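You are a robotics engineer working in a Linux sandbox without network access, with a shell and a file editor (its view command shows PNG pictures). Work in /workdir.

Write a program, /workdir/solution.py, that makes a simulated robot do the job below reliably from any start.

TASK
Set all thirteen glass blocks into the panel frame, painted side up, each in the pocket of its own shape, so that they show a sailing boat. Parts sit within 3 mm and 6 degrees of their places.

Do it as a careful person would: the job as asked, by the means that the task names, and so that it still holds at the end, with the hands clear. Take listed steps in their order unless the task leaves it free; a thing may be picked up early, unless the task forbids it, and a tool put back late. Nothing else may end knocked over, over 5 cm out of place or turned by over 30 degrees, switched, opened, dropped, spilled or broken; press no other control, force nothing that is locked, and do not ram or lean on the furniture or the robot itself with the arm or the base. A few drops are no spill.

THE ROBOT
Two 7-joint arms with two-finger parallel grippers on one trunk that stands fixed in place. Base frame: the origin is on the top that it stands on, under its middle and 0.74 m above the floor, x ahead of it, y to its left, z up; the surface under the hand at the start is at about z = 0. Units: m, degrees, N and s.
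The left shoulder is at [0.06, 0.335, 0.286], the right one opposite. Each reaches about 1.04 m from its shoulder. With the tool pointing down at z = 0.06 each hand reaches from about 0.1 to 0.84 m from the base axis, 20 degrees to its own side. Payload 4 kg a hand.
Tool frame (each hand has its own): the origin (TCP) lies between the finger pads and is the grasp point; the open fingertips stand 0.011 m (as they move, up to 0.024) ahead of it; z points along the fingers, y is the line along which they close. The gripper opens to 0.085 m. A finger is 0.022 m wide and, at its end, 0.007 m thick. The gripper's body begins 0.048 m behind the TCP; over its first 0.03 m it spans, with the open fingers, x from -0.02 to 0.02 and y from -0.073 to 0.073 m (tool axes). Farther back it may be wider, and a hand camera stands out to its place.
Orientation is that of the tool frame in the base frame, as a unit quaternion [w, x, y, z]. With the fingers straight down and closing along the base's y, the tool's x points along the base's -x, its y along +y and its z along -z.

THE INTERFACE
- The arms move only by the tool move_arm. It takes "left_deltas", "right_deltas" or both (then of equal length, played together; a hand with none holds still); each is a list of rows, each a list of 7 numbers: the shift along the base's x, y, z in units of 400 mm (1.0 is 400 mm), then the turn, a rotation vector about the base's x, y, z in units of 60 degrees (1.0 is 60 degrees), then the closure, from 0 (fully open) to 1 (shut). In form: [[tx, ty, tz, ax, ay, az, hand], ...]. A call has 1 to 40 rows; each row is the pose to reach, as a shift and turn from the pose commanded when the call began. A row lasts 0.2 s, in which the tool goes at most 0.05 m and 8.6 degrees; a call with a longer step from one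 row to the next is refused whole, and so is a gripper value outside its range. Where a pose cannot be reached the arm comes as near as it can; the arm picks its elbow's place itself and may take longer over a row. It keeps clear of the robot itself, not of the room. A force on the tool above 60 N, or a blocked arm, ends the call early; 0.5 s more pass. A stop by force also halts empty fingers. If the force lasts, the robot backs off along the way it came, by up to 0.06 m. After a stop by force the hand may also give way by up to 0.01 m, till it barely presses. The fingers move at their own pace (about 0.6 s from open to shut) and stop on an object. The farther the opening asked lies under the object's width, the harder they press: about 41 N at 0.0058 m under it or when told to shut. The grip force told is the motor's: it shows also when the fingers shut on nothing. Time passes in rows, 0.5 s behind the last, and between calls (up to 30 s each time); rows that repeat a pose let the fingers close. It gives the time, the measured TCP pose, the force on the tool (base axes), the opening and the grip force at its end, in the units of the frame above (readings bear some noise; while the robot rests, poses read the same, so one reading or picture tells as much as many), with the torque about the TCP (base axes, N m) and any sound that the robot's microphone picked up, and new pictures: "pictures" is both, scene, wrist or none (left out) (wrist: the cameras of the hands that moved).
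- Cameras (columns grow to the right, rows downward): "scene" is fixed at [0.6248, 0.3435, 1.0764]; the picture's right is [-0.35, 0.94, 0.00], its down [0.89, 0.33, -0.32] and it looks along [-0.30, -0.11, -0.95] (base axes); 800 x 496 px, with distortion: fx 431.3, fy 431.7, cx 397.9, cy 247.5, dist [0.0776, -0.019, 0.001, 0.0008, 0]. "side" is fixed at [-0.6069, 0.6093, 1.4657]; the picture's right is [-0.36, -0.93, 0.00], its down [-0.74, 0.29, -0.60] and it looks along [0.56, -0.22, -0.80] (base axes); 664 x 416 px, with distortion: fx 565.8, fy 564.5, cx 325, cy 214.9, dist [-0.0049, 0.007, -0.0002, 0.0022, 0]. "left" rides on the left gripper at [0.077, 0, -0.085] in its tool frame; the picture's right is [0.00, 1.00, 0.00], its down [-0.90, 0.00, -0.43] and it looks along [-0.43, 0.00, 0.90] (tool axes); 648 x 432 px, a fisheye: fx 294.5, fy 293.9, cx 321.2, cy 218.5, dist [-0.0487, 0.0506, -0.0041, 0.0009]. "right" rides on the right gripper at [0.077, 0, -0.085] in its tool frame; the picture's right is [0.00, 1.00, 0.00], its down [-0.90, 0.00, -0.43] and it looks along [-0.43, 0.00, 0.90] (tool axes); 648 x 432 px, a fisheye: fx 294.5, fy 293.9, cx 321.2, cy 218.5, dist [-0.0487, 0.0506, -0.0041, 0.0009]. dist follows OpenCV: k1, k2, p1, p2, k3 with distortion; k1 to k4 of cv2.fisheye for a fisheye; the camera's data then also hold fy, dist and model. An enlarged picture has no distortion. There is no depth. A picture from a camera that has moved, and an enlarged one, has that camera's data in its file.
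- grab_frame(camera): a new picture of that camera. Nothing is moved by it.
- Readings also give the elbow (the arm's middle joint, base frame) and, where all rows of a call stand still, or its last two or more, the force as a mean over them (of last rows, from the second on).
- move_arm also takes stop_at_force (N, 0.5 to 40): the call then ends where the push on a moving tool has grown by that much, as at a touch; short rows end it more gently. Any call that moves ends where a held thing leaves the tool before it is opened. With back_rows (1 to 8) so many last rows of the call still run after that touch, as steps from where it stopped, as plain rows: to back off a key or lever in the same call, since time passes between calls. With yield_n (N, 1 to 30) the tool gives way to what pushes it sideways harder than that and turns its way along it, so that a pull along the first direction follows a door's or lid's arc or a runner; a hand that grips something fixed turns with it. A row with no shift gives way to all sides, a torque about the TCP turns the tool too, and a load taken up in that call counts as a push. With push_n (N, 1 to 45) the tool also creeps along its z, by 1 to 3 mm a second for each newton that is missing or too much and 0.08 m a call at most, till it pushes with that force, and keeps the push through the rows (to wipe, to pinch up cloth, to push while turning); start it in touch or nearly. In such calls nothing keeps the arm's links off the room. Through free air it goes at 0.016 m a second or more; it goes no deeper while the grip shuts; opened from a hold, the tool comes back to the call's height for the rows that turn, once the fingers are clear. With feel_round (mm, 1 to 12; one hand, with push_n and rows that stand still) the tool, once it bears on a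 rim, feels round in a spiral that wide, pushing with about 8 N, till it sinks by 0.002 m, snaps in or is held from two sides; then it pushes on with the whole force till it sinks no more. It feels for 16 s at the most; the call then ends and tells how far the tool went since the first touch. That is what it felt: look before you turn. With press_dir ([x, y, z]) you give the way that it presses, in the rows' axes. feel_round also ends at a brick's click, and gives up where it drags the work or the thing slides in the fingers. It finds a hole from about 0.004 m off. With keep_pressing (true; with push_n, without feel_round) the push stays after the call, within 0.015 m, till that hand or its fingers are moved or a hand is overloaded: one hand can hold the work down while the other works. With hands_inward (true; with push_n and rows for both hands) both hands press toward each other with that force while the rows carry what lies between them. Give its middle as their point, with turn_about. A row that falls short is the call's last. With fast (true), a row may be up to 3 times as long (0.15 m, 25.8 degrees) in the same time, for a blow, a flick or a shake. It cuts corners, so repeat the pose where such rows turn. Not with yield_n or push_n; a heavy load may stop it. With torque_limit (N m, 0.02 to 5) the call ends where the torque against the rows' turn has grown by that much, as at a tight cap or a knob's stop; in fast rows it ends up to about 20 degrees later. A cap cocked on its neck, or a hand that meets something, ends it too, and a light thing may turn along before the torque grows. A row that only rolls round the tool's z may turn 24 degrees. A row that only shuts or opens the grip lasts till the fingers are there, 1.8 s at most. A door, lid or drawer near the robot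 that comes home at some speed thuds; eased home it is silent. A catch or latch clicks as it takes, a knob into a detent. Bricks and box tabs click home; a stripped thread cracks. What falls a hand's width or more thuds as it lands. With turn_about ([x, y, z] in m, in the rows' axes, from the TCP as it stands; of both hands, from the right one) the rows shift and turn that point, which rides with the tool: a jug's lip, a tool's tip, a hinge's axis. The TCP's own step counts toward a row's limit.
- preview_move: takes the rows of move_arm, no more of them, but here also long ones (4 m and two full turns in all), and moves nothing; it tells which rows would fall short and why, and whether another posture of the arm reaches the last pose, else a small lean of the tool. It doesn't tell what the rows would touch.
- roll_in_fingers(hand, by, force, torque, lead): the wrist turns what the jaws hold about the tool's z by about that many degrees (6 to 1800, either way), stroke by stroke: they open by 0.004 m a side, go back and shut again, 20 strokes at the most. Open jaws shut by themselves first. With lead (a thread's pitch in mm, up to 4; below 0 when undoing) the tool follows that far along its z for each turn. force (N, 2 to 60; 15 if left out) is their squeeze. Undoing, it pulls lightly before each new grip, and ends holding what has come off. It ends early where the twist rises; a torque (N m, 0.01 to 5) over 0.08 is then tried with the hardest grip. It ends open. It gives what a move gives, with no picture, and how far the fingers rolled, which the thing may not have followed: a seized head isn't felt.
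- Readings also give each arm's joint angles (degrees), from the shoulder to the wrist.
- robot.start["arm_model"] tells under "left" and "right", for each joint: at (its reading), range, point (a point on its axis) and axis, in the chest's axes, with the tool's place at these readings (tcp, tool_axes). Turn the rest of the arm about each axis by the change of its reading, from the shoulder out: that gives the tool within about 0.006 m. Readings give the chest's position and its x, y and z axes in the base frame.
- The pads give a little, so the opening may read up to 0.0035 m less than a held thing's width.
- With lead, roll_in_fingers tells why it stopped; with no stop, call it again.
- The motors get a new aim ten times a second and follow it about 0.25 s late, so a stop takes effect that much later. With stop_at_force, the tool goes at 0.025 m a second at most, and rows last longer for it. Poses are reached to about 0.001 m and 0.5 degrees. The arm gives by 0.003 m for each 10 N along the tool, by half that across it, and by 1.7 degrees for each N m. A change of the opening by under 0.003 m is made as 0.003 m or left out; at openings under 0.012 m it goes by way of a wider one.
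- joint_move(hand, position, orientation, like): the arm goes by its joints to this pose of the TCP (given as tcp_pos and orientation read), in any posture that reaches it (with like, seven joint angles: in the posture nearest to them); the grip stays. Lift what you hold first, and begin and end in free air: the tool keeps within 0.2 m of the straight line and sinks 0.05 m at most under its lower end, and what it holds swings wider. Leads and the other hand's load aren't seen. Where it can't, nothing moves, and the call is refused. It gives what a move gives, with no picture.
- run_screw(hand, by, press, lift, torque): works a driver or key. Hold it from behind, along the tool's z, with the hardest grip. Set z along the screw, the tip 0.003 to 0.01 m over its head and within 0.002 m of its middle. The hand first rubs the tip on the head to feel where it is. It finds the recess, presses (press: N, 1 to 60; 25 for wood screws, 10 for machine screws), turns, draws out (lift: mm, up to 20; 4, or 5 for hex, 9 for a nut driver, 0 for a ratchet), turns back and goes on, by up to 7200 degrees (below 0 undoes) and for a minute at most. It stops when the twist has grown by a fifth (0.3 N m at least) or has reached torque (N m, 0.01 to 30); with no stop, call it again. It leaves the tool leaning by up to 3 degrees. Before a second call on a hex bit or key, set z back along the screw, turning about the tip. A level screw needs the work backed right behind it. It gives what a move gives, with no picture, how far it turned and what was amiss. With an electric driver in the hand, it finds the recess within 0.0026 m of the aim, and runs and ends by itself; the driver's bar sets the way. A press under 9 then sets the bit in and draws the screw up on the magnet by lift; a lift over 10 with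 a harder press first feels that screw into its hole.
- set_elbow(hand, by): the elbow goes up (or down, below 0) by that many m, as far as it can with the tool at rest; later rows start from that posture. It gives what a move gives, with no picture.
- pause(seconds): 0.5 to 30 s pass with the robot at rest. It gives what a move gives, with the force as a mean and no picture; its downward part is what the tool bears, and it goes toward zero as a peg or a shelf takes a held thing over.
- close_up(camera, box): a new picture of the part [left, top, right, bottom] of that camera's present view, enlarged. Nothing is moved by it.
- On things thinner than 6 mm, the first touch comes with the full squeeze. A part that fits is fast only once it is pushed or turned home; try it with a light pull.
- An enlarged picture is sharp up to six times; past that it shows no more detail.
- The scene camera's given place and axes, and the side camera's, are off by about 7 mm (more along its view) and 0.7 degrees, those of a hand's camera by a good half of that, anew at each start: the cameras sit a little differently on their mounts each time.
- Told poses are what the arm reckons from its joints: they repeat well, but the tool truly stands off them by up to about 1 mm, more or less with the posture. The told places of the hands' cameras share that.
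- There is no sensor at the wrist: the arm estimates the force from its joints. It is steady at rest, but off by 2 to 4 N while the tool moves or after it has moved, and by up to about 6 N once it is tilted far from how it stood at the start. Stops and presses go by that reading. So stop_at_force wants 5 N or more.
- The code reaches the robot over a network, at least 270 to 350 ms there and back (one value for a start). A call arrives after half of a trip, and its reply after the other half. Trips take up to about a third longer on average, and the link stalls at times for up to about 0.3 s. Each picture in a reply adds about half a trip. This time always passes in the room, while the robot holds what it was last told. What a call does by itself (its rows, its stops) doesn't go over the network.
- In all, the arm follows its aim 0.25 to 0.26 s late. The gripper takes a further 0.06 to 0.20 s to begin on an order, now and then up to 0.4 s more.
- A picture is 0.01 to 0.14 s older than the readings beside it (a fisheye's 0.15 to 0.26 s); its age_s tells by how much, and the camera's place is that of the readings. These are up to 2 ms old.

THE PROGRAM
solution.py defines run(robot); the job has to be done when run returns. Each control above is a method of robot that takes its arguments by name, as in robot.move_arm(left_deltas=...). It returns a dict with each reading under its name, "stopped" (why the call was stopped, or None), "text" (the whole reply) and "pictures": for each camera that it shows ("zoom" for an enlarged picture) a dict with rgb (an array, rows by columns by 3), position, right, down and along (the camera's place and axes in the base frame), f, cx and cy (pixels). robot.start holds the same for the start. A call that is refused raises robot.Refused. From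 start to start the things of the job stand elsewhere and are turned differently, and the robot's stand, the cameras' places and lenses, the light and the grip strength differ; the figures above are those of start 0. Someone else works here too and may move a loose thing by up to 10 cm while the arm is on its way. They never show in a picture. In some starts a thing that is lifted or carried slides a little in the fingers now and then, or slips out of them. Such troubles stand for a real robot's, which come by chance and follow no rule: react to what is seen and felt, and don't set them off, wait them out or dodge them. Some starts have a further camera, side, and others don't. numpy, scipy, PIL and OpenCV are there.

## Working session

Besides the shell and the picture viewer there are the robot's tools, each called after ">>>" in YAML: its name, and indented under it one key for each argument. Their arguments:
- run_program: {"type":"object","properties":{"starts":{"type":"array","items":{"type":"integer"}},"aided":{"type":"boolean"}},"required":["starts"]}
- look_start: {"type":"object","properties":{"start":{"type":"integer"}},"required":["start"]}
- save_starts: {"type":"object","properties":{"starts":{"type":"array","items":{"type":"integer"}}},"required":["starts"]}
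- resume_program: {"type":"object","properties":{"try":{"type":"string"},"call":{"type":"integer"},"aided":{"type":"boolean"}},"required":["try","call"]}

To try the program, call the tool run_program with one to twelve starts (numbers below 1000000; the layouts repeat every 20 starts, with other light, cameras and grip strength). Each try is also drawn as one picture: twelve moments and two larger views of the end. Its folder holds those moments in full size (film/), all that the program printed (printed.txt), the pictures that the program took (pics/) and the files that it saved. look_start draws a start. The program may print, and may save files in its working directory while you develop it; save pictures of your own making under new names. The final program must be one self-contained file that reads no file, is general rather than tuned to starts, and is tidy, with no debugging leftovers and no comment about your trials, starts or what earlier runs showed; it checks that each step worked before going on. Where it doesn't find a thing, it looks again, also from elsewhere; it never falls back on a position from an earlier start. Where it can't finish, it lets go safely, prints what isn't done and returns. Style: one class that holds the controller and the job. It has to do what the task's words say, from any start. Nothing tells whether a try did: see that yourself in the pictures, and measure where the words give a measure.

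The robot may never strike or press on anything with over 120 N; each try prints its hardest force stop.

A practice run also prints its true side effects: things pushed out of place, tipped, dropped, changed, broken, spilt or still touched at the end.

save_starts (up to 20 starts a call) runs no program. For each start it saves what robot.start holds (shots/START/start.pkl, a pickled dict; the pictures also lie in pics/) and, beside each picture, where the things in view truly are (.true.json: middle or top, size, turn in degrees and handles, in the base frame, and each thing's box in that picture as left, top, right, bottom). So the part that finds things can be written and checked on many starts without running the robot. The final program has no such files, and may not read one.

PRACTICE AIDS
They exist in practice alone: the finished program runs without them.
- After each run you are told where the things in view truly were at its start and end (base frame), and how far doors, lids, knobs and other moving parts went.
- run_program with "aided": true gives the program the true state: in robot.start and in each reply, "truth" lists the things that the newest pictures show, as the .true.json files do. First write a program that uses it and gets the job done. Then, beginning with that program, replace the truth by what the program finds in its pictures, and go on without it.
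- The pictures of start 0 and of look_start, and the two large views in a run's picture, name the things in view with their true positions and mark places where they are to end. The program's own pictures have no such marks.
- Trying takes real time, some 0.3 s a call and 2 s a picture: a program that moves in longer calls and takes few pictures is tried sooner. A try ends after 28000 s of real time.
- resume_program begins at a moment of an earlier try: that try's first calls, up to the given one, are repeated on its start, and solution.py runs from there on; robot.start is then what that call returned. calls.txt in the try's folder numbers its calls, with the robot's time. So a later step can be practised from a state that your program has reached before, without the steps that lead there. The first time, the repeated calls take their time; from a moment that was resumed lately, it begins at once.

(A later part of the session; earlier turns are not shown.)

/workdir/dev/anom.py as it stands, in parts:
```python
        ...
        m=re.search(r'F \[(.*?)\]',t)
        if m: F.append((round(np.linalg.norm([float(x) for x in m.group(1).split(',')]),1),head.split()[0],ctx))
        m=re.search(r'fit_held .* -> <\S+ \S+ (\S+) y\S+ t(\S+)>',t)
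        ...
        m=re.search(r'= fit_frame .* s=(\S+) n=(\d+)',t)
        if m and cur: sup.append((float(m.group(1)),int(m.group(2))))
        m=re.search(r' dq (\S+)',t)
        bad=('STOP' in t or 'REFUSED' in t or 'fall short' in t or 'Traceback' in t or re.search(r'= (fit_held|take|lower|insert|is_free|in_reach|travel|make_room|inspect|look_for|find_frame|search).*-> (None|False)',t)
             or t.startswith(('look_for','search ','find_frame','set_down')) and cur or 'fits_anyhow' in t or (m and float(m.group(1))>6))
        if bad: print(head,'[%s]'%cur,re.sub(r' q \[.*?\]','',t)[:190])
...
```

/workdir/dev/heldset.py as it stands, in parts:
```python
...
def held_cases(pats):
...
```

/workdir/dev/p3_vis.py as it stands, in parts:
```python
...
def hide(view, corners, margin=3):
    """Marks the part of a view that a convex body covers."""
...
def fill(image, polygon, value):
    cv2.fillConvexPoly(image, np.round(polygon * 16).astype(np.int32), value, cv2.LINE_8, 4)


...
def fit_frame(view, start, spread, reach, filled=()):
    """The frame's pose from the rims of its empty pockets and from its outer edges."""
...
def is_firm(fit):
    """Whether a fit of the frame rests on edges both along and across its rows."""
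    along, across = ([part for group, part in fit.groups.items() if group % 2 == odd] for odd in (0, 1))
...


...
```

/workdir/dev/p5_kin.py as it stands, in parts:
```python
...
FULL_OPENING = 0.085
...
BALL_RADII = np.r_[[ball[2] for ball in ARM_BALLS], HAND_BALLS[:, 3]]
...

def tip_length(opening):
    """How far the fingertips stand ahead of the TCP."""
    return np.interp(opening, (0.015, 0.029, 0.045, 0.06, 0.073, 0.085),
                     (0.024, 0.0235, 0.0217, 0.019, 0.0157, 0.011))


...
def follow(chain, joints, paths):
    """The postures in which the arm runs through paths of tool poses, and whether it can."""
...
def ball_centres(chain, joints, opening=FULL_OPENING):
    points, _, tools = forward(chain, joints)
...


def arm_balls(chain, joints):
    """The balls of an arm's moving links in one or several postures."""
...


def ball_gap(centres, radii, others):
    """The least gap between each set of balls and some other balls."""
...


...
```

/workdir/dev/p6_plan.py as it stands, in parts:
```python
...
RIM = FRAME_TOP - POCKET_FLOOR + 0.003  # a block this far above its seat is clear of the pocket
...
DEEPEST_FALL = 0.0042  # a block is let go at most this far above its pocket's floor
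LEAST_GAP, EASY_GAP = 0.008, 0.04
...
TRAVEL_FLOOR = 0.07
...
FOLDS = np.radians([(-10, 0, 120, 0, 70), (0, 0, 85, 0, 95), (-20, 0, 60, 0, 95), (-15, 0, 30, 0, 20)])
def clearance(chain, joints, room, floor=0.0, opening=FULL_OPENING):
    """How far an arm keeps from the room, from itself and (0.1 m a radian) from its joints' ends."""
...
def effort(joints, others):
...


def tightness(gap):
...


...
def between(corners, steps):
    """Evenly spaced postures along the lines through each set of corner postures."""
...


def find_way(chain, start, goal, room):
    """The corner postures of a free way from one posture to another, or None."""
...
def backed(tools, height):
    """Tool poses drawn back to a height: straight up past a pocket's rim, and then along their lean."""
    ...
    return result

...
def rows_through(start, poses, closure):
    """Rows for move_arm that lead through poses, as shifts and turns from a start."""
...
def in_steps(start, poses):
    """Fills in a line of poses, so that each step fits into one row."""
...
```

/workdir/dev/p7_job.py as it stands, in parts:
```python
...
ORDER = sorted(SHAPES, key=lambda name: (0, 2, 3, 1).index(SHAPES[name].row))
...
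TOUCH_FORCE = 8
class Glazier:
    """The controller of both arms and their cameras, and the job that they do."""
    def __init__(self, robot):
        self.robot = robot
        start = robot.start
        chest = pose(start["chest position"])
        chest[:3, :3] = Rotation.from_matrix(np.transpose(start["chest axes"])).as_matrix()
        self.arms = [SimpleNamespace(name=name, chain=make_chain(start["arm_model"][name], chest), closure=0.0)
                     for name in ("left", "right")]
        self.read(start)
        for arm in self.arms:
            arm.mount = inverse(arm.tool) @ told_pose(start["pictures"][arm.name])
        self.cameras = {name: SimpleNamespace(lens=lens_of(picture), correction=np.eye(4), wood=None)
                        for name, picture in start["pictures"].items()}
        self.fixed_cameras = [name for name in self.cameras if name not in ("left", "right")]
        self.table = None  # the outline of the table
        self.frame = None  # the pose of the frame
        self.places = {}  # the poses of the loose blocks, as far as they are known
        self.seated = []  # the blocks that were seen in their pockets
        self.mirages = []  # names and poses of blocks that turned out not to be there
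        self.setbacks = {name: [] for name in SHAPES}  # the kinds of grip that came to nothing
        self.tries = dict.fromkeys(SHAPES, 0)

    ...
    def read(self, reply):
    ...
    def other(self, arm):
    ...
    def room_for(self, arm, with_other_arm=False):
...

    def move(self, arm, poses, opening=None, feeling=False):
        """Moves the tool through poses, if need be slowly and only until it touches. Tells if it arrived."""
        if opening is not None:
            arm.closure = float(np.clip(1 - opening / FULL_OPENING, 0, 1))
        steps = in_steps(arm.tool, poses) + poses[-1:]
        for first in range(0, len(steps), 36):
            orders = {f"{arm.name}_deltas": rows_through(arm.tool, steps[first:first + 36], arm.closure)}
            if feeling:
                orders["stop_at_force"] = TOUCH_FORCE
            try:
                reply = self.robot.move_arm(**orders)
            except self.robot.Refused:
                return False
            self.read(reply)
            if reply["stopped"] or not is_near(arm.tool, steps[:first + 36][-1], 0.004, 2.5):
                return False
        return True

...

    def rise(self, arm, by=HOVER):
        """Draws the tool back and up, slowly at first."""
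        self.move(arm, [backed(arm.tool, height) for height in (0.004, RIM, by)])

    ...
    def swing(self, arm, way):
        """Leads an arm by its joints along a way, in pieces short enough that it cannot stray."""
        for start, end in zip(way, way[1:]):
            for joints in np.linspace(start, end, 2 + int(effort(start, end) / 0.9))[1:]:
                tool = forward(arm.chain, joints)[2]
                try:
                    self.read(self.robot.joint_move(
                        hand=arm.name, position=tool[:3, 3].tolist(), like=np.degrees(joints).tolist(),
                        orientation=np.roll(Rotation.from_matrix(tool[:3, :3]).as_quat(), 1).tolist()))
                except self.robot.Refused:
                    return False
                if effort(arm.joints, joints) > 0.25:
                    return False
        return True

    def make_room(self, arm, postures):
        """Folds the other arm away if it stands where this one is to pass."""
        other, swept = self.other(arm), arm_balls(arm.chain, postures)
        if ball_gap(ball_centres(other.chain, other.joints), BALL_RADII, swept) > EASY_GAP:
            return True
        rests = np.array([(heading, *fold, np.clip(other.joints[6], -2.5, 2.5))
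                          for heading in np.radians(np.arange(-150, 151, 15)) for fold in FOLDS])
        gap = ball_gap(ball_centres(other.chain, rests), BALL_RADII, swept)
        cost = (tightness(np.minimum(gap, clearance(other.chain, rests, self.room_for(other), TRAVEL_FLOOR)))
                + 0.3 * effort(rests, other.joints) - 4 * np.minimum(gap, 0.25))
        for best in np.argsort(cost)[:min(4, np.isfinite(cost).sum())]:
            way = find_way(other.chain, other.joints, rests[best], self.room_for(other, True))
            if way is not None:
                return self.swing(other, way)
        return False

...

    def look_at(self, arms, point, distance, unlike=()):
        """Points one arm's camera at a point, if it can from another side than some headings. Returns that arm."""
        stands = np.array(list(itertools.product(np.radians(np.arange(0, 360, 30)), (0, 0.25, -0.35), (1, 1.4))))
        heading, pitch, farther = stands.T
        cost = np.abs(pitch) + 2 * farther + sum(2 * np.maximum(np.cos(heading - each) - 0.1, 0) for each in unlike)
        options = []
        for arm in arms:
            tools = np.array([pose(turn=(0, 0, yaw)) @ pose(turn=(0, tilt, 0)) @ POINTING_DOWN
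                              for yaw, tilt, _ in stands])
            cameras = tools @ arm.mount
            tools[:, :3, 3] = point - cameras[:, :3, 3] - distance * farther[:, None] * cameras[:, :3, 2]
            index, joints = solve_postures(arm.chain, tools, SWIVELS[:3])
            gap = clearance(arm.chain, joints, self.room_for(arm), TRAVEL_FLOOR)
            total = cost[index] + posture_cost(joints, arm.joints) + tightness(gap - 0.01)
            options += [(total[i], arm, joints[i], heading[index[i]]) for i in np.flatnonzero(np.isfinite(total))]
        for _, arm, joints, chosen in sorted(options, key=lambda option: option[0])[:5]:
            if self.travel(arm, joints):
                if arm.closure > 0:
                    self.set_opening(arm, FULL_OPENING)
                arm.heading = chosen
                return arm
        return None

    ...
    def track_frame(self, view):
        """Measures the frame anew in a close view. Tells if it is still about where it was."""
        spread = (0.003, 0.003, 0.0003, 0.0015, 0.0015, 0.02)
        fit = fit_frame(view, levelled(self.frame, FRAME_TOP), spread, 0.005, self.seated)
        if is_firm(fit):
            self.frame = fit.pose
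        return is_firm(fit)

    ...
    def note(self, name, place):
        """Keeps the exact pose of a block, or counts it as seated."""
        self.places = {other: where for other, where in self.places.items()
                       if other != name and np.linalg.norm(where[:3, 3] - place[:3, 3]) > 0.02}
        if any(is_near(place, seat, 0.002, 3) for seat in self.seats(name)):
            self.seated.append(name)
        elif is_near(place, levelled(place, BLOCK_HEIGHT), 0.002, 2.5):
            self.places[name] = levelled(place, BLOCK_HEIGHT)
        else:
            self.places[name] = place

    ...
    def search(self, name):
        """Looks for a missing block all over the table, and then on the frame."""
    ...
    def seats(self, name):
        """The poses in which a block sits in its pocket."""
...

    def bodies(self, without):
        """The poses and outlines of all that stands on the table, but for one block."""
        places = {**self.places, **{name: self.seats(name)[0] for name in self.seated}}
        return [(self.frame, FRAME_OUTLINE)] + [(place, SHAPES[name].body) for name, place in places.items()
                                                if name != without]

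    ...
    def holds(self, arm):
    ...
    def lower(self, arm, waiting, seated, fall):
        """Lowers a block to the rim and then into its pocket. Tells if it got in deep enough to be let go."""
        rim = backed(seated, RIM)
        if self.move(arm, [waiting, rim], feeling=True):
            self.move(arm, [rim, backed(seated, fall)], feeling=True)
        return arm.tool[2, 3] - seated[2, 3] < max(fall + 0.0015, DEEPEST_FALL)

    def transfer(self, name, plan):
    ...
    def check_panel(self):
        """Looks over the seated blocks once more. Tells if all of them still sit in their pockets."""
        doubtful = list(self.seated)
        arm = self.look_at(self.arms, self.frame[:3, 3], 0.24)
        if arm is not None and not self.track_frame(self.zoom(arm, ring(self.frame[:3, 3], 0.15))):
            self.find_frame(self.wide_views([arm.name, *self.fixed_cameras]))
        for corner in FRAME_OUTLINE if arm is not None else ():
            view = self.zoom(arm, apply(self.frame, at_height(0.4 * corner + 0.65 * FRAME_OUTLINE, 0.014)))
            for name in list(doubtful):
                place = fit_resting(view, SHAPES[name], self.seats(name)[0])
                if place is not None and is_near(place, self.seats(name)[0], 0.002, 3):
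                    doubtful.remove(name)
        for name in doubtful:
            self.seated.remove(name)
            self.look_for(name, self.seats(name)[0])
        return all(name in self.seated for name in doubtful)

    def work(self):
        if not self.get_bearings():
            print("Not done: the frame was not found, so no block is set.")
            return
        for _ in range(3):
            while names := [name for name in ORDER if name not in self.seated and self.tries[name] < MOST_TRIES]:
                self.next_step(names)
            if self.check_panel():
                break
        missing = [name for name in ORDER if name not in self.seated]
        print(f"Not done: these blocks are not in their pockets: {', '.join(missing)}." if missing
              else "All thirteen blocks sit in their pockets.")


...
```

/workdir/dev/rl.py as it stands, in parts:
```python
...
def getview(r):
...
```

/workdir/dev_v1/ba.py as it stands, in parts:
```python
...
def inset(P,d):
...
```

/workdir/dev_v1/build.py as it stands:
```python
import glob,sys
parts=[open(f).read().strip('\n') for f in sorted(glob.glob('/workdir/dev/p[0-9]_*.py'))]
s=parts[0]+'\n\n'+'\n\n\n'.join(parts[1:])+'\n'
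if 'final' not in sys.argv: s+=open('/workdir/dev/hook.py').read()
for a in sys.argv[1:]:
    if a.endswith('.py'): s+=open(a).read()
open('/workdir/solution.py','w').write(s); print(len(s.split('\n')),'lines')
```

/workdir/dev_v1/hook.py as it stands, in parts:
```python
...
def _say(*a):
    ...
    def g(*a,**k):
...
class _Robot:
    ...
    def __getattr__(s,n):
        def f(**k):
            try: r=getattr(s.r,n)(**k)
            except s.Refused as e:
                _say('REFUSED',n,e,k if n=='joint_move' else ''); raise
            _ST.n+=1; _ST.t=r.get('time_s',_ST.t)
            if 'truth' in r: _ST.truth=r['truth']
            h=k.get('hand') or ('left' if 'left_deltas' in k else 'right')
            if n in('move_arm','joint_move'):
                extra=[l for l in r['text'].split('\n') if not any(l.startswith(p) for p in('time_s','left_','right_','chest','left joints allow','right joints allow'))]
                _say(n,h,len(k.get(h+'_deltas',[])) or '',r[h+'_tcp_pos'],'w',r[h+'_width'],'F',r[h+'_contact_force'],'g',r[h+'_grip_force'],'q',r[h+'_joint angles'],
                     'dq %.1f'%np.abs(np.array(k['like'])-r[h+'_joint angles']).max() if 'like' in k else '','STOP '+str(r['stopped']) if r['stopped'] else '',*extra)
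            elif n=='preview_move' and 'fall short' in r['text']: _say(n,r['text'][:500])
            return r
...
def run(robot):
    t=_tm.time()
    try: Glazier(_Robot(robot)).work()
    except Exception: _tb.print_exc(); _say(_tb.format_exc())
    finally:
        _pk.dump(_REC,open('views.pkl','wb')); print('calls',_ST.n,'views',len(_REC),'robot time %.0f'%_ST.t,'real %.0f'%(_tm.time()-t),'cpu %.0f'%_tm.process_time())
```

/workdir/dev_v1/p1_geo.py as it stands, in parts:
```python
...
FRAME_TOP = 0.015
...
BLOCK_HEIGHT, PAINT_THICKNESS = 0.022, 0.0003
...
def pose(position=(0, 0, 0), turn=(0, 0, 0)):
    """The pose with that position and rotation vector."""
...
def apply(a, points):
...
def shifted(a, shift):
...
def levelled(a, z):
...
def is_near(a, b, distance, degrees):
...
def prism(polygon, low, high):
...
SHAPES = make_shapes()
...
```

View /tmp/a.png

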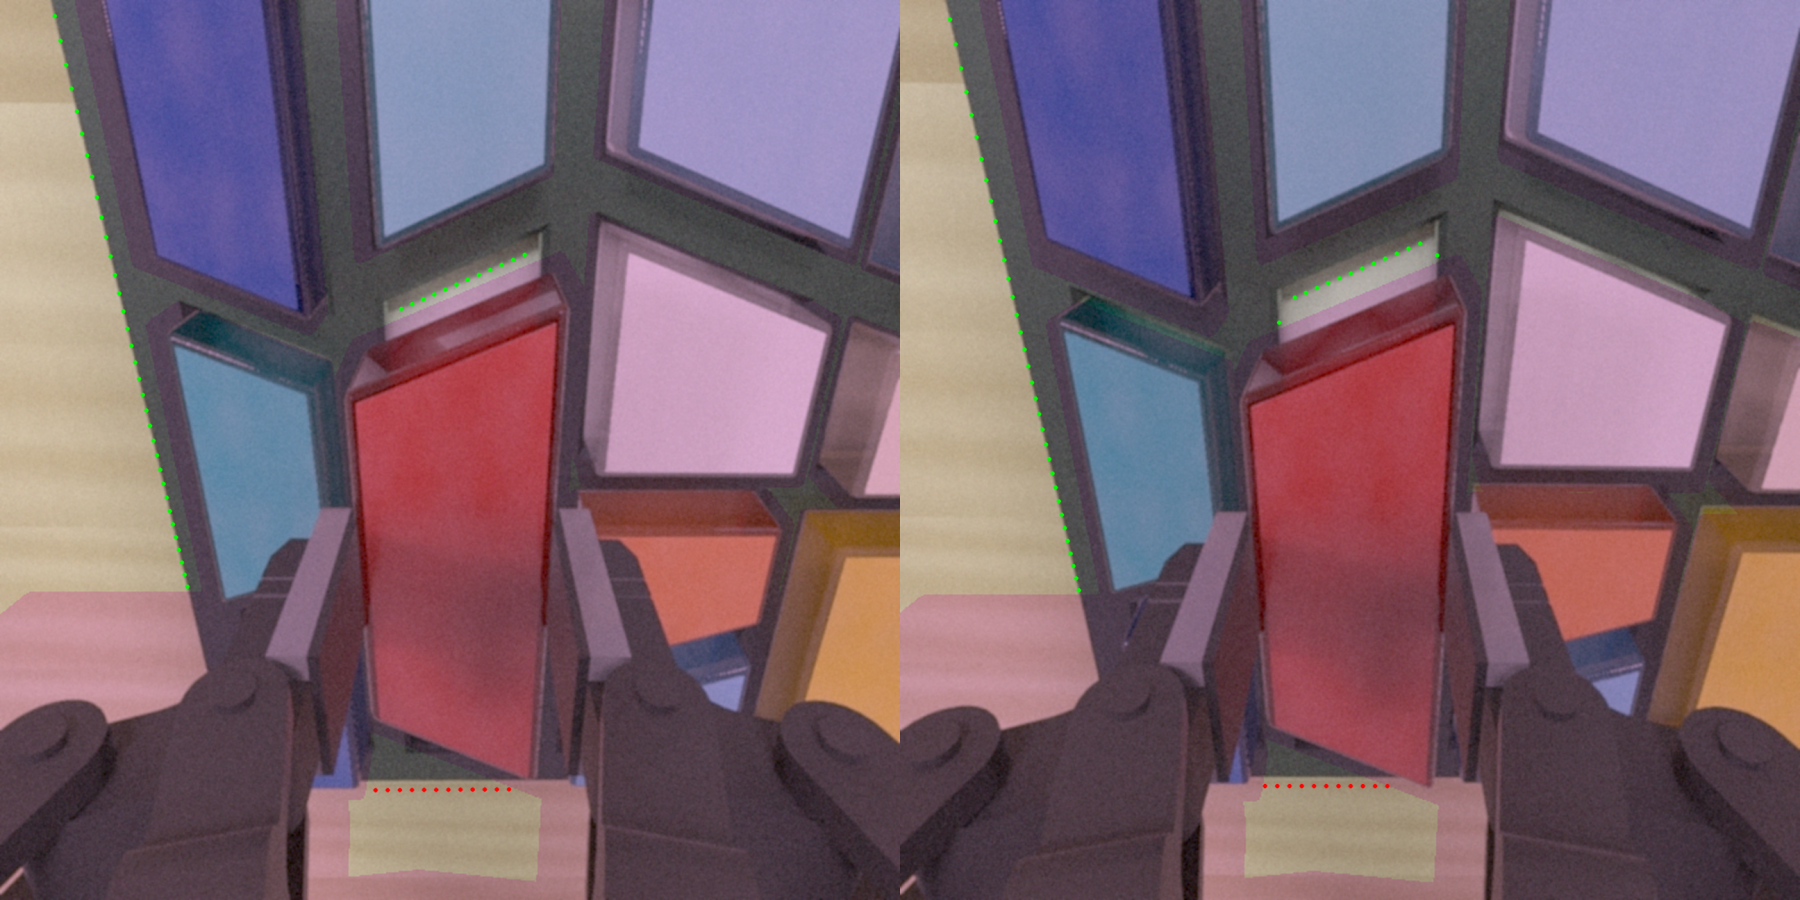

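```bash
cd /workdir/dev; cat > t_track.py <<'EOF'
from rl import *
import sys,re
from heldset import held_cases
rows=[]
for c in held_cases(sys.argv[1:]):
    if not c.first: continue
    view=getview(c.r); sh=SHAPES[c.name]
    hide(view, apply(c.guess, prism(inset(sh.body, -0.001), -BLOCK_HEIGHT, 0)))
    fs=[fit_frame(view,levelled(c.r['frame'],FRAME_TOP),(0.003, 0.003, 0.0003, 0.0015, 0.0015, 0.02),re_,c.r['seated']) for re_ in (0.002,0.005)]
    d=[(f.pose@sh.seat-c.r['frame']@sh.seat)[:2,3]*1000 for f in fs]; rows.append(np.linalg.norm(d[1]))
    if np.abs(d[0]-d[1]).max()>.25 or min(f.support for f in fs)<.85: print(c.run,c.v,c.name,*['%.2f %d %s'%(f.support,f.count,np.round(x,1)) for f,x in zip(fs,d)])
print(np.percentile(rows,[50,90,99,100]))
EOF
python3 t_track.py 009 011 012; sed -n '/check_panel/,$p' ../runs/012_start32/trace.txt | grep -v "paint .*{0: 1.0, 1: 1.0, 2: 1.0, 3: 1.0}" | grep "view\|navy" | cut -c1-180;  sed -n '/check_panel/,$p' ../runs/012_start28/trace.txt | grep "view\|pale" | cut -c1-180
```

```text
011_start5 65 red 0.98 57 [-1.7 -0.8] 1.00 60 [-2.   0.4]
012_start26 31 right sky 0.77 105 [ 0.4 -0. ] 0.76 104 [ 0.4 -0. ]
012_start26 46 red 0.79 45 [-1.2  1.3] 0.81 46 [3.1 1.4]
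012_start27 17 blue 0.81 84 [-0.2  0. ] 0.82 85 [-0.2  0. ]
012_start30 20 left sky 0.65 90 [ 0.4 -2. ] 0.96 132 [-2.8  0.4]
[0.599 2.01  3.183 3.361]
231  475.1   view 52 right zoom
232  475.1   view 53 right zoom
232  475.1     paint navy fit(<382.5 395.6 29.0 y-137.8 t0.0> s=1.00 n=52 e=0.10 {1: 1.0, 2: 1.0})
232  475.1   = fit_resting navy -> None 
233  475.1   view 54 right zoom
233  475.1     paint navy fit(<382.5 395.6 29.0 y-137.8 t0.0> s=1.00 n=22 e=0.01 {1: 1.0, 2: 1.0})
233  475.1   = fit_resting navy -> None 
234  475.1   view 55 right zoom
234  475.1   = fit_resting navy -> None 
235  475.1   view 56 right zoom
235  475.1   = fit_resting navy -> None 
235  475.1   look_for navy <382.1 394.4 28.9 y-137.9 t0.0>
240  489.8     inspect left navy [0.382, 0.394, 0.029] 0.1400
241  489.8       view 57 left zoom
241  489.8         paint navy fit(<383.4 393.5 28.3 y-137.8 t0.1> s=0.99 n=99 e=0.08 {0: 1.0, 1: 1.0, 2: 1.0, 3: 0.94})
241  489.8       = fit_resting navy -> <383.4 393.5 28.3 y-137.8 t0.1> 
241  489.8       note navy <383.4 393.5 28.3 y-137.8 t0.1> SEATED (array([-0.47, -1.06, -0.92]), array([0.08, 0.05, 0.04]))
227  507.5   view 49 left zoom
228  507.5   view 50 left zoom
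228  507.5   = fit_resting pale blue -> None 
229  507.5   view 51 left zoom
229  507.5   = fit_resting pale blue -> None 
230  507.5   view 52 left zoom
230  507.5     paint pale blue fit(<395.6 -58.8 29.7 y-90.7 t0.1> s=1.00 n=87 e=0.05 {0: 1.0, 1: 1.0, 2: 1.0})
230  507.5   = fit_resting pale blue -> None 
231  507.5   view 53 left zoom
231  507.5     paint pale blue fit(<395.6 -58.6 29.6 y-90.7 t0.0> s=1.00 n=97 e=0.04 {0: 1.0, 1: 1.0, 2: 1.0})
231  507.5   = fit_resting pale blue -> None 
231  507.5   look_for pale blue <396.4 -58.3 29.1 y-90.7 t0.0>
232  512.4     inspect left pale blue [0.396, -0.058, 0.029] 0.1400
233  512.4       view 54 left zoom
233  512.4         paint pale blue fit(<396.3 -59.2 29.3 y-90.6 t0.2> s=1.00 n=120 e=0.06 {0: 1.0, 1: 1.0, 2: 1.0, 3: 1.0})
233  512.4       = fit_resting pale blue -> <396.3 -59.2 29.3 y-90.6 t0.2> 
233  512.4       note pale blue <396.3 -59.2 29.3 y-90.6 t0.2> SEATED (array([ 0.85, -0.05,  0.2 ]), array([-0.12, -0.15,  0.07]))
```

```bash
cd /workdir/dev; python3 - <<'EOF'
s=open('p7_job.py').read()
def rep(a,b):
    global s
    assert s.count(a)==1,(s.count(a),a)
    s=s.replace(a,b)
i=s.index("    def move(self, arm, poses"); j=s.index("    def rise(self")
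s=s[:i]+'''    def play(self, arm, rows, **options):
        """Has an arm play some rows. Tells if it was neither refused nor stopped."""
        try:
            reply = self.robot.move_arm(**{f"{arm.name}_deltas": rows}, **options)
        except self.robot.Refused:
            return False
        self.read(reply)
        return not reply["stopped"]

    def move(self, arm, poses, opening=None, feeling=False):
        """Moves the tool through poses, if need be slowly and only until it touches. Tells if it arrived."""
        if opening is not None:
            arm.closure = closure_for(opening)
        steps, options = in_steps(arm.tool, poses) + poses[-1:], {"stop_at_force": TOUCH_FORCE} if feeling else {}
        for first in range(0, len(steps), 36):
            part = steps[first:first + 36]
            if not (self.play(arm, rows_through(arm.tool, part, arm.closure), **options)
                    and is_near(arm.tool, part[-1], 0.004, 2.5)):
                return False
        return True

    def set_opening(self, arm, opening):
        arm.closure = closure_for(opening)
        self.play(arm, [[0, 0, 0, 0, 0, 0, arm.closure]] * 3)

'''+s[j:]
rep('''                if effort(arm.joints, joints) > 0.25:
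                    return False
''','''                if np.ptp(ball_centres(arm.chain, np.array([joints, arm.joints])), axis=0).max() > 0.04:
                    return False
''')
i=s.index("    def make_room("); j=s.index("    def look_at(")
s=s[:i]+'''    def stand_back(self, arm, balls):
        """Folds an arm away if it stands close to the space that some balls fill."""
        if ball_gap(ball_centres(arm.chain, arm.joints), BALL_RADII, balls) > EASY_GAP:
            return True
        rests = np.array([(heading, *fold, np.clip(arm.joints[6], -2.5, 2.5))
                          for heading in np.radians(np.arange(-150, 151, 15)) for fold in FOLDS])
        gap = ball_gap(ball_centres(arm.chain, rests), BALL_RADII, balls)
        cost = (tightness(np.minimum(gap, clearance(arm.chain, rests, self.room_for(arm), TRAVEL_FLOOR)))
                + 0.3 * effort(rests, arm.joints) - 4 * np.minimum(gap, 0.25))
        for best in np.argsort(cost)[:min(4, np.isfinite(cost).sum())]:
            way = find_way(arm.chain, arm.joints, rests[best], self.room_for(arm, with_other_arm=True))
            if way is not None and self.swing(arm, way):
                return True
        return False

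    def travel(self, arm, goal, onward=()):
        """Brings an empty hand's arm into a posture, with room for the postures that are to follow."""
        way = find_way(arm.chain, arm.joints, goal, self.room_for(arm))
        if way is None:
            return False
        swept = arm_balls(arm.chain, np.vstack([between(way, 14), *onward]))
        return self.stand_back(self.other(arm), swept) and self.swing(arm, way)

'''+s[j:]
rep('''        spread = (0.003, 0.003, 0.0003, 0.0015, 0.0015, 0.02)
        fit = fit_frame(view, levelled(self.frame, FRAME_TOP), spread, 0.005, self.seated)
''','''        start, spread = levelled(self.frame, FRAME_TOP), (0.003, 0.003, 0.0003, 0.0015, 0.0015, 0.02)
        near, far = (fit_frame(view, start, spread, reach, self.seated) for reach in (0.002, 0.005))
        fit = near if is_firm(near) and near.count > 0.9 * far.count else far
''')
rep('''        rim = backed(seated, RIM)
        if self.move(arm, [waiting, rim], feeling=True):
            self.move(arm, [rim, backed(seated, fall)], feeling=True)
        return arm.tool[2, 3] - seated[2, 3] < max(fall + 0.0015, DEEPEST_FALL)
''','''        rim, deep_enough = backed(seated, RIM), seated[2, 3] + max(fall + 0.0015, DEEPEST_FALL)
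        if self.move(arm, [waiting, rim], feeling=True):
            self.move(arm, [rim, backed(seated, fall)], feeling=True)
            if self.holds(arm) and arm.tool[2, 3] > deep_enough:
                self.play(arm, [[0, 0, 0, 0, 0, 0, arm.closure]] * 2,
                          push_n=TOUCH_FORCE, press_dir=[0, 0, -1], feel_round=4)
        return arm.tool[2, 3] < deep_enough
''')
rep('''        """Lowers a block to the rim and then into its pocket. Tells if it got in deep enough to be let go."""''',
    '''        """Lowers a block into its pocket, feeling round if it bears on the rim. Tells if it may be let go."""''')
rep('''        if any(is_near(place, seat, 0.002, 3) for seat in self.seats(name)):''','''        if self.sits(name, place):''')
rep('''                if place is not None and is_near(place, self.seats(name)[0], 0.002, 3):''','''                if place is not None and self.sits(name, place):''')
rep('''    def bodies(self, without):''','''    def sits(self, name, place):
        return any(is_near(place, seat, 0.0025, 2.5) for seat in self.seats(name))

    def bodies(self, without):''')
rep('''        missing = [name for name in ORDER''','''        for arm in self.arms:
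            self.stand_back(arm, np.array([[*self.frame[:3, 3], 0.25]]))
        missing = [name for name in ORDER''')
open('p7_job.py','w').write(s)
s=open('p5_kin.py').read()
rep('''def tip_length(opening):''','''def closure_for(opening):
    return float(np.clip(1 - opening / FULL_OPENING, 0, 1))


def tip_length(opening):''')
open('p5_kin.py','w').write(s)
s=open('hook.py').read()
rep("make_room","stand_back")
rep("""'dq %.1f'%np.abs(np.array(k['like'])-r[h+'_joint angles']).max() if""","""'dq %.1f dx %.0f'%(np.abs(np.array(k['like'])-r[h+'_joint angles']).max(),1000*np.ptp(ball_centres(_ST.g.arms[h=='right'].chain,np.radians([k['like'],r[h+'_joint angles']])),axis=0).max()) if""")
rep("    try: Glazier(_Robot(robot)).work()","    try: _ST.g=Glazier(_Robot(robot)); _ST.g.work()")
rep("_say(n,h,len(","_say(n+('(feel_round)' if 'feel_round' in k else ''),h,len(")
open('hook.py','w').write(s)
s=open('anom.py').read()
rep("make_room","stand_back")
rep("m=re.search(r' dq (\\S+)',t)","m=re.search(r' dx (\\d+)',t)")
rep("float(m.group(1))>6","float(m.group(1))>20")
rep("bad=('STOP' in t","bad=('feel_round' in t or 'STOP' in t")
rep("F.append((round(np.linalg.norm([float(x) for x in m.group(1).split(',')]),1)","F.append((round(float(np.linalg.norm([float(x) for x in m.group(1).split(',')])),1)")
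rep("if m and cur: sup","if m and cur and int(m.group(2)): sup")
rep("t.startswith(('look_for','search ','find_frame','set_down')) and cur","t.startswith(('look_for','search ','find_frame','set_down')) and cur and not (cur=='final' and t.startswith('look_for'))")
open('anom.py','w').write(s)
EOF
cat > x_err.py <<'EOF'

_lw=Glazier.lower; _E=[(3,0),(0,2.6),(-3.5,0),(2,-2.5),(0,-3.2),(-2.5,2.5),(4,0),(3,1),(-3,-1),(0,3),(3,0),(-3,0),(2.5,2.5)]; _done=set()
def _lower(self,arm,waiting,seated,fall):
    n=len(self.seated)
    if n not in _done:
        _done.add(n); d=self.frame[:3,:3]@np.r_[_E[n],0]/1000; _say('INJECT',_E[n]); waiting,seated=shifted(waiting,d),shifted(seated,d)
    return _lw(self,arm,waiting,seated,fall)
Glazier.lower=_lower
EOF
python3 build.py x_err.py
```

```text
1643 lines
```

>>> run_program:
  starts: [34,35,36,37,38,39]
  aided: true

```text
start 34: the program ran to its end; ended at 567 s after 257 calls; force stops 0; side effects: none; picture: runs/013_start34/film.png
truly, at the start (base frame, m): panel frame middle [0.432, 0.446, 0.008], turned 55.0 degrees; blue glass block middle [0.573, 0.118, 0.011], turned 116.0 degrees; teal glass block middle [0.731, 0.374, 0.011], turned 99.0 degrees; blue glass block middle [0.377, 0.068, 0.011], turned 133.0 degrees; teal glass block middle [0.583, 0.285, 0.011], turned -83.0 degrees; red glass block middle [0.512, 0.22, 0.011], turned 93.0 degrees; green glass block middle [0.424, 0.136, 0.011], turned -41.0 degrees; blue glass block middle [0.602, 0.527, 0.011], turned -26.0 degrees; white glass block middle [0.513, 0.076, 0.011], turned 109.0 degrees; orange glass block middle [0.676, 0.663, 0.011], turned -93.0 degrees; blue glass block middle [0.328, 0.184, 0.011], turned 59.0 degrees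; blue glass block middle [0.212, 0.396, 0.011], turned -173.0 degrees; cream glass block middle [0.762, 0.278, 0.011], turned -81.0 degrees; yellow glass block middle [0.816, 0.534, 0.011], turned -154.0 degrees
truly, at the end (base frame, m): panel frame middle [0.432, 0.446, 0.008], turned 55.0 degrees; blue glass block middle [0.457, 0.345, 0.018], turned 55.0 degrees; teal glass block middle [0.495, 0.398, 0.018], turned 55.0 degrees; blue glass block middle [0.535, 0.456, 0.018], turned 55.0 degrees; teal glass block middle [0.417, 0.364, 0.018], turned 55.0 degrees; red glass block middle [0.458, 0.424, 0.018], turned 55.0 degrees; green glass block middle [0.501, 0.486, 0.018], turned 54.0 degrees; blue glass block middle [0.374, 0.395, 0.018], turned 55.0 degrees; white glass block middle [0.401, 0.432, 0.018], turned 55.0 degrees; orange glass block middle [0.435, 0.482, 0.018], turned 55.0 degrees; blue glass block middle [0.46, 0.519, 0.018], turned 55.0 degrees; blue glass block middle [0.334, 0.434, 0.018], turned 55.0 degrees; cream glass block middle [0.364, 0.475, 0.018], turned 55.0 degrees; yellow glass block middle [0.405, 0.535, 0.018], turned -125.0 degrees
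All thirteen blocks sit in their pockets.
calls 257 views 61 robot time 567 real 457 cpu 18

start 35: the program ran to its end; ended at 574 s after 250 calls; force stops 0; side effects: none; picture: runs/013_start35/film.png
truly, at the start (base frame, m): panel frame middle [0.413, 0.328, 0.008], turned -48.0 degrees; blue glass block middle [0.57, 0.173, 0.011], turned 28.0 degrees; teal glass block middle [0.543, 0.535, 0.011], turned 170.0 degrees; blue glass block middle [0.251, 0.194, 0.011], turned -42.0 degrees; teal glass block middle [0.598, 0.363, 0.011], turned -1.0 degrees; red glass block middle [0.784, 0.197, 0.011], turned -42.0 degrees; green glass block middle [0.425, 0.036, 0.011], turned 81.0 degrees; blue glass block middle [0.655, 0.591, 0.011], turned -145.0 degrees; white glass block middle [0.347, 0.092, 0.011], turned -75.0 degrees; orange glass block middle [0.841, 0.413, 0.011], turned -132.0 degrees; blue glass block middle [0.629, 0.284, 0.011], turned -110.0 degrees; blue glass block middle [0.476, 0.138, 0.011], turned -152.0 degrees; cream glass block middle [0.708, 0.257, 0.011], turned 64.0 degrees; yellow glass block middle [0.692, 0.492, 0.011], turned 56.0 degrees
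truly, at the end (base frame, m): panel frame middle [0.413, 0.328, 0.008], turned -48.0 degrees; blue glass block middle [0.31, 0.326, 0.018], turned -48.0 degrees; teal glass block middle [0.353, 0.278, 0.018], turned -48.0 degrees; blue glass block middle [0.4, 0.226, 0.018], turned -48.0 degrees; teal glass block middle [0.337, 0.36, 0.018], turned -48.0 degrees; red glass block middle [0.386, 0.307, 0.018], turned -48.0 degrees; green glass block middle [0.436, 0.252, 0.018], turned -48.0 degrees; blue glass block middle [0.375, 0.395, 0.018], turned -48.0 degrees; white glass block middle [0.407, 0.362, 0.018], turned -48.0 degrees; orange glass block middle [0.448, 0.316, 0.018], turned -48.0 degrees; blue glass block middle [0.478, 0.284, 0.018], turned -48.0 degrees; blue glass block middle [0.423, 0.426, 0.018], turned -48.0 degrees; cream glass block middle [0.456, 0.388, 0.018], turned -48.0 degrees; yellow glass block middle [0.506, 0.335, 0.018], turned 132.0 degrees
The pale blue block slipped out of the fingers.
All thirteen blocks sit in their pockets.
calls 250 views 59 robot time 574 real 445 cpu 13

start 36: the program ran to its end; ended at 579 s after 249 calls; force stops 0; side effects: none; picture: runs/013_start36/film.png
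truly, at the start (base frame, m): panel frame middle [0.33, -0.061, 0.008], turned -87.0 degrees; blue glass block middle [0.534, -0.128, 0.011], turned 137.0 degrees; teal glass block middle [0.101, 0.158, 0.011], turned -86.0 degrees; blue glass block middle [0.107, -0.216, 0.011], turned -161.0 degrees; teal glass block middle [0.483, 0.12, 0.011], turned -79.0 degrees; red glass block middle [0.289, 0.239, 0.011], turned 126.0 degrees; green glass block middle [0.159, -0.141, 0.011], turned -68.0 degrees; blue glass block middle [0.221, 0.12, 0.011], turned -56.0 degrees; white glass block middle [0.233, -0.248, 0.011], turned 73.0 degrees; orange glass block middle [0.117, -0.007, 0.011], turned -21.0 degrees; blue glass block middle [0.601, -0.285, 0.011], turned -39.0 degrees; blue glass block middle [0.339, -0.234, 0.011], turned 160.0 degrees; cream glass block middle [0.412, 0.299, 0.011], turned -42.0 degrees; yellow glass block middle [0.569, 0.042, 0.011], turned -173.0 degrees
truly, at the end (base frame, m): panel frame middle [0.33, -0.061, 0.008], turned -87.0 degrees; blue glass block middle [0.249, 0.003, 0.018], turned -87.0 degrees; teal glass block middle [0.251, -0.063, 0.018], turned -87.0 degrees; blue glass block middle [0.254, -0.132, 0.018], turned -87.0 degrees; teal glass block middle [0.292, 0.012, 0.018], turned -88.0 degrees; red glass block middle [0.296, -0.059, 0.018], turned -87.0 degrees; green glass block middle [0.3, -0.135, 0.018], turned -87.0 degrees; blue glass block middle [0.344, 0.015, 0.018], turned -87.0 degrees; white glass block middle [0.347, -0.031, 0.018], turned -87.0 degrees; orange glass block middle [0.35, -0.092, 0.018], turned -87.0 degrees; blue glass block middle [0.352, -0.136, 0.018], turned -87.0 degrees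; blue glass block middle [0.4, 0.007, 0.018], turned -87.0 degrees; cream glass block middle [0.401, -0.042, 0.018], turned -87.0 degrees; yellow glass block middle [0.406, -0.115, 0.018], turned -87.0 degrees
All thirteen blocks sit in their pockets.
calls 249 views 57 robot time 579 real 471 cpu 12

start 37: the program ran to its end; ended at 611 s after 264 calls; force stops 0; side effects: none; picture: runs/013_start37/film.png
truly, at the start (base frame, m): panel frame middle [0.31, -0.03, 0.008], turned -90.0 degrees; blue glass block middle [0.466, 0.028, 0.011], turned 156.0 degrees; teal glass block middle [0.071, 0.172, 0.011], turned -33.0 degrees; blue glass block middle [0.416, -0.29, 0.011], turned -111.0 degrees; teal glass block middle [0.607, 0.121, 0.011], turned -171.0 degrees; red glass block middle [0.361, 0.248, 0.011], turned -156.0 degrees; green glass block middle [0.105, -0.074, 0.011], turned -133.0 degrees; blue glass block middle [0.15, 0.07, 0.011], turned 147.0 degrees; white glass block middle [0.534, -0.177, 0.011], turned -25.0 degrees; orange glass block middle [0.246, 0.216, 0.011], turned -29.0 degrees; blue glass block middle [0.247, -0.22, 0.011], turned 5.0 degrees; blue glass block middle [0.504, -0.303, 0.011], turned -126.0 degrees; cream glass block middle [0.51, 0.223, 0.011], turned -30.0 degrees; yellow glass block middle [0.339, 0.168, 0.011], turned -177.0 degrees
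truly, at the end (base frame, m): panel frame middle [0.31, -0.03, 0.008], turned -90.0 degrees; blue glass block middle [0.231, 0.039, 0.018], turned -90.0 degrees; teal glass block middle [0.232, -0.027, 0.018], turned -90.0 degrees; blue glass block middle [0.231, -0.097, 0.018], turned -90.0 degrees; teal glass block middle [0.275, 0.045, 0.018], turned -90.0 degrees; red glass block middle [0.276, -0.026, 0.018], turned -90.0 degrees; green glass block middle [0.276, -0.101, 0.018], turned -90.0 degrees; blue glass block middle [0.328, 0.046, 0.018], turned -90.0 degrees; white glass block middle [0.327, 0.0, 0.018], turned -90.0 degrees; orange glass block middle [0.327, -0.061, 0.018], turned -90.0 degrees; blue glass block middle [0.328, -0.105, 0.018], turned -90.0 degrees; blue glass block middle [0.383, 0.036, 0.018], turned -90.0 degrees; cream glass block middle [0.383, -0.014, 0.018], turned -91.0 degrees; yellow glass block middle [0.383, -0.086, 0.018], turned -90.0 degrees
The pale blue block slipped out of the fingers.
All thirteen blocks sit in their pockets.
calls 264 views 60 robot time 610 real 501 cpu 11

start 38: the program ran to its end; ended at 623 s after 252 calls; force stops 0; side effects: none; picture: runs/013_start38/film.png
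truly, at the start (base frame, m): panel frame middle [0.31, 0.14, 0.008], turned 99.0 degrees; blue glass block middle [0.512, 0.095, 0.011], turned -64.0 degrees; teal glass block middle [0.217, 0.333, 0.011], turned -45.0 degrees; blue glass block middle [0.264, -0.141, 0.011], turned 50.0 degrees; teal glass block middle [0.477, 0.479, 0.011], turned -144.0 degrees; red glass block middle [0.525, 0.345, 0.011], turned 45.0 degrees; green glass block middle [0.195, -0.129, 0.011], turned -76.0 degrees; blue glass block middle [0.099, 0.487, 0.011], turned 41.0 degrees; white glass block middle [0.337, -0.112, 0.011], turned 86.0 degrees; orange glass block middle [0.43, 0.39, 0.011], turned 16.0 degrees; blue glass block middle [0.123, 0.022, 0.011], turned 116.0 degrees; blue glass block middle [0.442, -0.097, 0.011], turned 65.0 degrees; cream glass block middle [0.55, 0.207, 0.011], turned -171.0 degrees; yellow glass block middle [0.329, 0.506, 0.011], turned 16.0 degrees
truly, at the end (base frame, m): panel frame middle [0.31, 0.139, 0.008], turned 99.0 degrees; blue glass block middle [0.398, 0.084, 0.018], turned 99.0 degrees; teal glass block middle [0.388, 0.149, 0.018], turned 99.0 degrees; blue glass block middle [0.376, 0.217, 0.018], turned 99.0 degrees; teal glass block middle [0.355, 0.069, 0.018], turned 98.0 degrees; red glass block middle [0.344, 0.141, 0.018], turned 99.0 degrees; green glass block middle [0.332, 0.215, 0.018], turned 99.0 degrees; blue glass block middle [0.303, 0.061, 0.018], turned 99.0 degrees; white glass block middle [0.296, 0.107, 0.018], turned 99.0 degrees; orange glass block middle [0.288, 0.168, 0.018], turned 99.0 degrees; blue glass block middle [0.28, 0.211, 0.018], turned 100.0 degrees; blue glass block middle [0.249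, 0.062, 0.018], turned 99.0 degrees; cream glass block middle [0.24, 0.112, 0.018], turned 99.0 degrees; yellow glass block middle [0.229, 0.184, 0.018], turned -82.0 degrees
All thirteen blocks sit in their pockets.
calls 252 views 56 robot time 623 real 523 cpu 17

start 39: the program ran to its end; ended at 556 s after 239 calls; force stops 0; side effects: none; picture: runs/013_start39/film.png
truly, at the start (base frame, m): panel frame middle [0.433, 0.205, 0.008], turned -134.0 degrees; blue glass block middle [0.486, -0.005, 0.011], turned -30.0 degrees; teal glass block middle [0.32, 0.336, 0.011], turned -176.0 degrees; blue glass block middle [0.128, 0.148, 0.011], turned -59.0 degrees; teal glass block middle [0.72, 0.306, 0.011], turned -150.0 degrees; red glass block middle [0.81, 0.258, 0.011], turned 69.0 degrees; green glass block middle [0.387, -0.147, 0.011], turned -135.0 degrees; blue glass block middle [0.653, 0.496, 0.011], turned -47.0 degrees; white glass block middle [0.269, -0.064, 0.011], turned 144.0 degrees; orange glass block middle [0.356, 0.54, 0.011], turned -115.0 degrees; blue glass block middle [0.408, 0.417, 0.011], turned 170.0 degrees; blue glass block middle [0.334, 0.002, 0.011], turned 42.0 degrees; cream glass block middle [0.617, 0.174, 0.011], turned -23.0 degrees; yellow glass block middle [0.578, 0.403, 0.011], turned 116.0 degrees
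truly, at the end (base frame, m): panel frame middle [0.432, 0.205, 0.008], turned -134.0 degrees; blue glass block middle [0.423, 0.309, 0.018], turned -134.0 degrees; teal glass block middle [0.377, 0.262, 0.018], turned -134.0 degrees; blue glass block middle [0.329, 0.211, 0.018], turned -134.0 degrees; teal glass block middle [0.46, 0.284, 0.018], turned -134.0 degrees; red glass block middle [0.41, 0.23, 0.018], turned -134.0 degrees; green glass block middle [0.358, 0.176, 0.018], turned -134.0 degrees; blue glass block middle [0.498, 0.247, 0.018], turned -134.0 degrees; white glass block middle [0.466, 0.214, 0.018], turned -134.0 degrees; orange glass block middle [0.424, 0.17, 0.018], turned -134.0 degrees; blue glass block middle [0.393, 0.137, 0.018], turned -134.0 degrees; blue glass block middle [0.53, 0.202, 0.018], turned -134.0 degrees; cream glass block middle [0.496, 0.167, 0.018], turned -134.0 degrees; yellow glass block middle [0.446, 0.113, 0.018], turned 46.0 degrees
All thirteen blocks sit in their pockets.
calls 239 views 57 robot time 556 real 464 cpu 12
```

```bash
cd /workdir/dev; python3 anom.py 013 | sed 's/move_arm(feel_round)/FR/; s/w 0.0[0-9]* //' | cut -c1-230 | grep -v "changed by as much" | awk '/FR/{n++; if(n>8) next} 1'; grep -h "feel_round" ../runs/013*/trace.txt | sed 's/.*\] *//' | sed 's/[0-9.-]\+/N/g' | sort | uniq -c; grep -c "lower -> False" ../runs/013*/trace.txt; grep -c "feel_round" ../runs/013*/trace.txt
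```

```text
===== 013_start34
 42  107.0 [teal left [0, 0, 0]] = take -> False
 50  122.6 [teal left [0, 0, -10]] set_down left teal <500.0 632.0 22.0 y93.5 t0.0> <0.3 4.1 11.1 y-180.0 t170.0>
135  294.8 [right sky left [180, 0, 0]] FR left 2 [0.4653, 0.525, 0.0395] F [1.6, -2.0, 3.1] g 43.3  STOP stopped in row 2 (left hand): it sank and bears again, or is held from two sides; the commanded p
149  336.8 [pale blue right [0, 0, -10]] set_down right pale blue <410.0 32.0 22.0 y97.5 t0.0> <-1.7 3.9 10.0 y-180.0 t170.0>
167  376.3 [pale blue left [0, 8, 0]] FR left 2 [0.3349, 0.4334, 0.0437] F [1.0, -0.2, 2.9] g 42.9  STOP stopped in row 2 (left hand): it sank and bears again, or is held from two sides; the commanded 
198  438.8 [yellow left [180, 16, 0]] FR left 2 [0.4031, 0.5311, 0.0416] F [0.7, -0.5, 3.0] g 42.6  STOP stopped in row 2 (left hand): it sank and bears again, or is held from two sides; the commanded 
214  478.9 [aqua left [180, 0, 0]] FR left 2 [0.4132, 0.357, 0.0433] F [3.1, -0.4, 3.0] g 43.4  STOP stopped in row 2 (left hand): it sank and bears again, or is held from two sides; the commanded p
243  549.1 [green left [180, 0, 0]] FR left 2 [0.5056, 0.4905, 0.0431] F [0.7, -1.5, 10.9] g 42.4   the left tool went since the first touch: [0.0001, -0.0005, -0.0006]
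  seated max [0.9, 0.6, 0.5, 0.1, 0.3, 1.4] F [(7.0, '213', 'lower'), (10.2, '242', 'lower'), (11.0, '243', 'lower')] 
  held 1/0 0/1 1/1 -0/0 1/1 -0/0 1/1 1/1 -0/1 1/0 1/1 -0/1 1/1 
  frame min [(0.93, 133), (0.93, 170), (0.93, 170)] (1.0, 28)
===== 013_start35
 23   69.4 [navy right [180, 0, 0]] = take -> False
 24   69.4 [navy right [180, 0, 0]] = fits_anyhow navy -> []
 24   69.4 [navy right [180, 0, 0]] = inspect -> False (0.7s)
 24   69.4 [navy right [180, 0, 0]] look_for navy <566.8 172.0 22.0 y27.8 t0.0>
 77  194.8 [blue right [0, 0, 0]] FR right 2 [0.4028, 0.2237, 0.0412] F [0.7, -0.1, 1.6] g 40.9  STOP stopped in row 2 (right hand): it sank and bears again, or is held from two sides; the commande
123  289.2 [orange left [0, 24, 0]] FR left 2 [0.4492, 0.3153, 0.0398] F [0.2, 0.5, 1.6] g 41.1  STOP stopped in row 2 (left hand): it sank and bears again, or is held from two sides; the commanded p
137  322.8 [right sky left [0, 0, 0]] FR left 2 [0.4808, 0.2787, 0.0417] F [0.0, 0.2, 1.1] g 40.5  STOP stopped in row 2 (left hand): it sank and bears again, or is held from two sides; the commanded p
147  340.8 [pale blue left [0, 0, 0]] move_arm left 23 [0.4723, 0.1734, 0.0793] F [-0.1, 0.2, 0.5] g 0.1  STOP stopped in row 7 (left hand): the held thing left the tool; the commanded pose is now the measured one stopp
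148  342.7 [pale blue left [0, 0, 0]] look_for pale blue <471.0 172.4 22.0 y-140.3 t0.0>
  seated max [1.0, 0.6, 0.5, 0.0, 0.3, 0.3] F [(6.0, '81', 'let_go'), (6.3, '95', 'lower'), (8.8, '223', 'lower')] 
  held 0/1 -0/0 1/1 0/2 0/1 0/2 3/1 1/1 3/5 -0/1 5/2 0/0 0/1 
  frame min [(0.9, 132), (0.91, 51), (0.92, 135)] (1.0, 23)
===== 013_start36
111  275.6 [orange right [0, 24, 0]] = take -> False
  seated max [1.0, 0.7, 0.4, 0.1, 0.3, 0.3] F [(6.7, '101', 'let_go'), (7.2, '60', 'lower'), (14.4, '186', 'lower')] 
  held 0/0 1/1 0/0 1/1 -0/1 -0/1 1/1 0/1 -0/0 -0/0 0/1 0/0 0/1 
  frame min [(0.95, 59), (0.95, 59), (0.96, 127)] (1.0, 26)
===== 013_start37
 39   95.3 [teal right [180, 0, 0]] = take -> False
142  338.5 [pale blue right [180, 0, 0]] move_arm right 23 [0.4911, -0.2568, 0.0798] F [-0.5, 1.2, -2.1] g 0.1  STOP stopped in row 7 (right hand): the held thing left the tool; the commanded pose is now the measured one s
143  340.4 [pale blue right [180, 0, 0]] look_for pale blue <490.2 -258.3 22.0 y-122.1 t0.0>
  seated max [1.0, 0.9, 0.3, 0.1, 0.3, 0.4] F [(7.9, '111', 'lower'), (9.1, '68', 'lower'), (16.5, '174', 'lower')] 
  held 0/0 -0/0 1/1 -0/1 -0/1 -1/0 1/1 1/1 1/0 0/0 1/0 4/1 1/0 
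  frame min [(0.62, 83), (0.62, 83), (0.85, 71)] (1.0, 19)
===== 013_start38
 75  202.3 [left sky left [0, 40, 0]] set_down left left sky <452.0 590.0 22.0 y-90.0 t0.0> <11.8 0.0 4.6 y0.0 t140.0>
  seated max [0.8, 0.6, 0.4, 0.1, 0.3, 1.0] F [(8.9, '162', 'lower'), (9.2, '29', 'lower'), (14.7, '127', 'lower')] 
  held -0/0 -0/1 0/1 1/1 0/2 -0/0 0/0 0/1 -1/1 1/0 1/1 0/0 0/1 
  frame min [(0.6, 76), (0.6, 76), (0.84, 83)] (1.0, 22)
===== 013_start39
196  457.9 [red left [180, 0, 10]] set_down left red <560.0 374.0 22.0 y157.5 t0.0> <-0.5 4.0 10.7 y-0.0 t170.0>
  seated max [1.1, 0.6, 0.5, 0.1, 0.3, 0.7] F [(8.0, '32', 'lower'), (14.4, '185', 'lower'), (16.8, '212', 'lower')] 
  held 0/0 -1/1 1/0 0/1 0/1 1/1 0/0 1/1 0/1 0/0 1/1 1/0 1/0 
  frame min [(0.94, 118), (0.94, 118), (0.96, 154)] (1.0, 38)
     14 
     26 stopped in row N (left hand): it sank and bears again, or is held from two sides; the commanded pose is now the measured one
     10 stopped in row N (right hand): it sank and bears again, or is held from two sides; the commanded pose is now the measured one
../runs/013_start34/trace.txt:0
../runs/013_start35/trace.txt:0
../runs/013_start36/trace.txt:0
../runs/013_start37/trace.txt:0
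../runs/013_start38/trace.txt:0
../runs/013_start39/trace.txt:0
../runs/013_start34/trace.txt:5
../runs/013_start35/trace.txt:8
../runs/013_start36/trace.txt:9
../runs/013_start37/trace.txt:9
../runs/013_start38/trace.txt:10
../runs/013_start39/trace.txt:9
```

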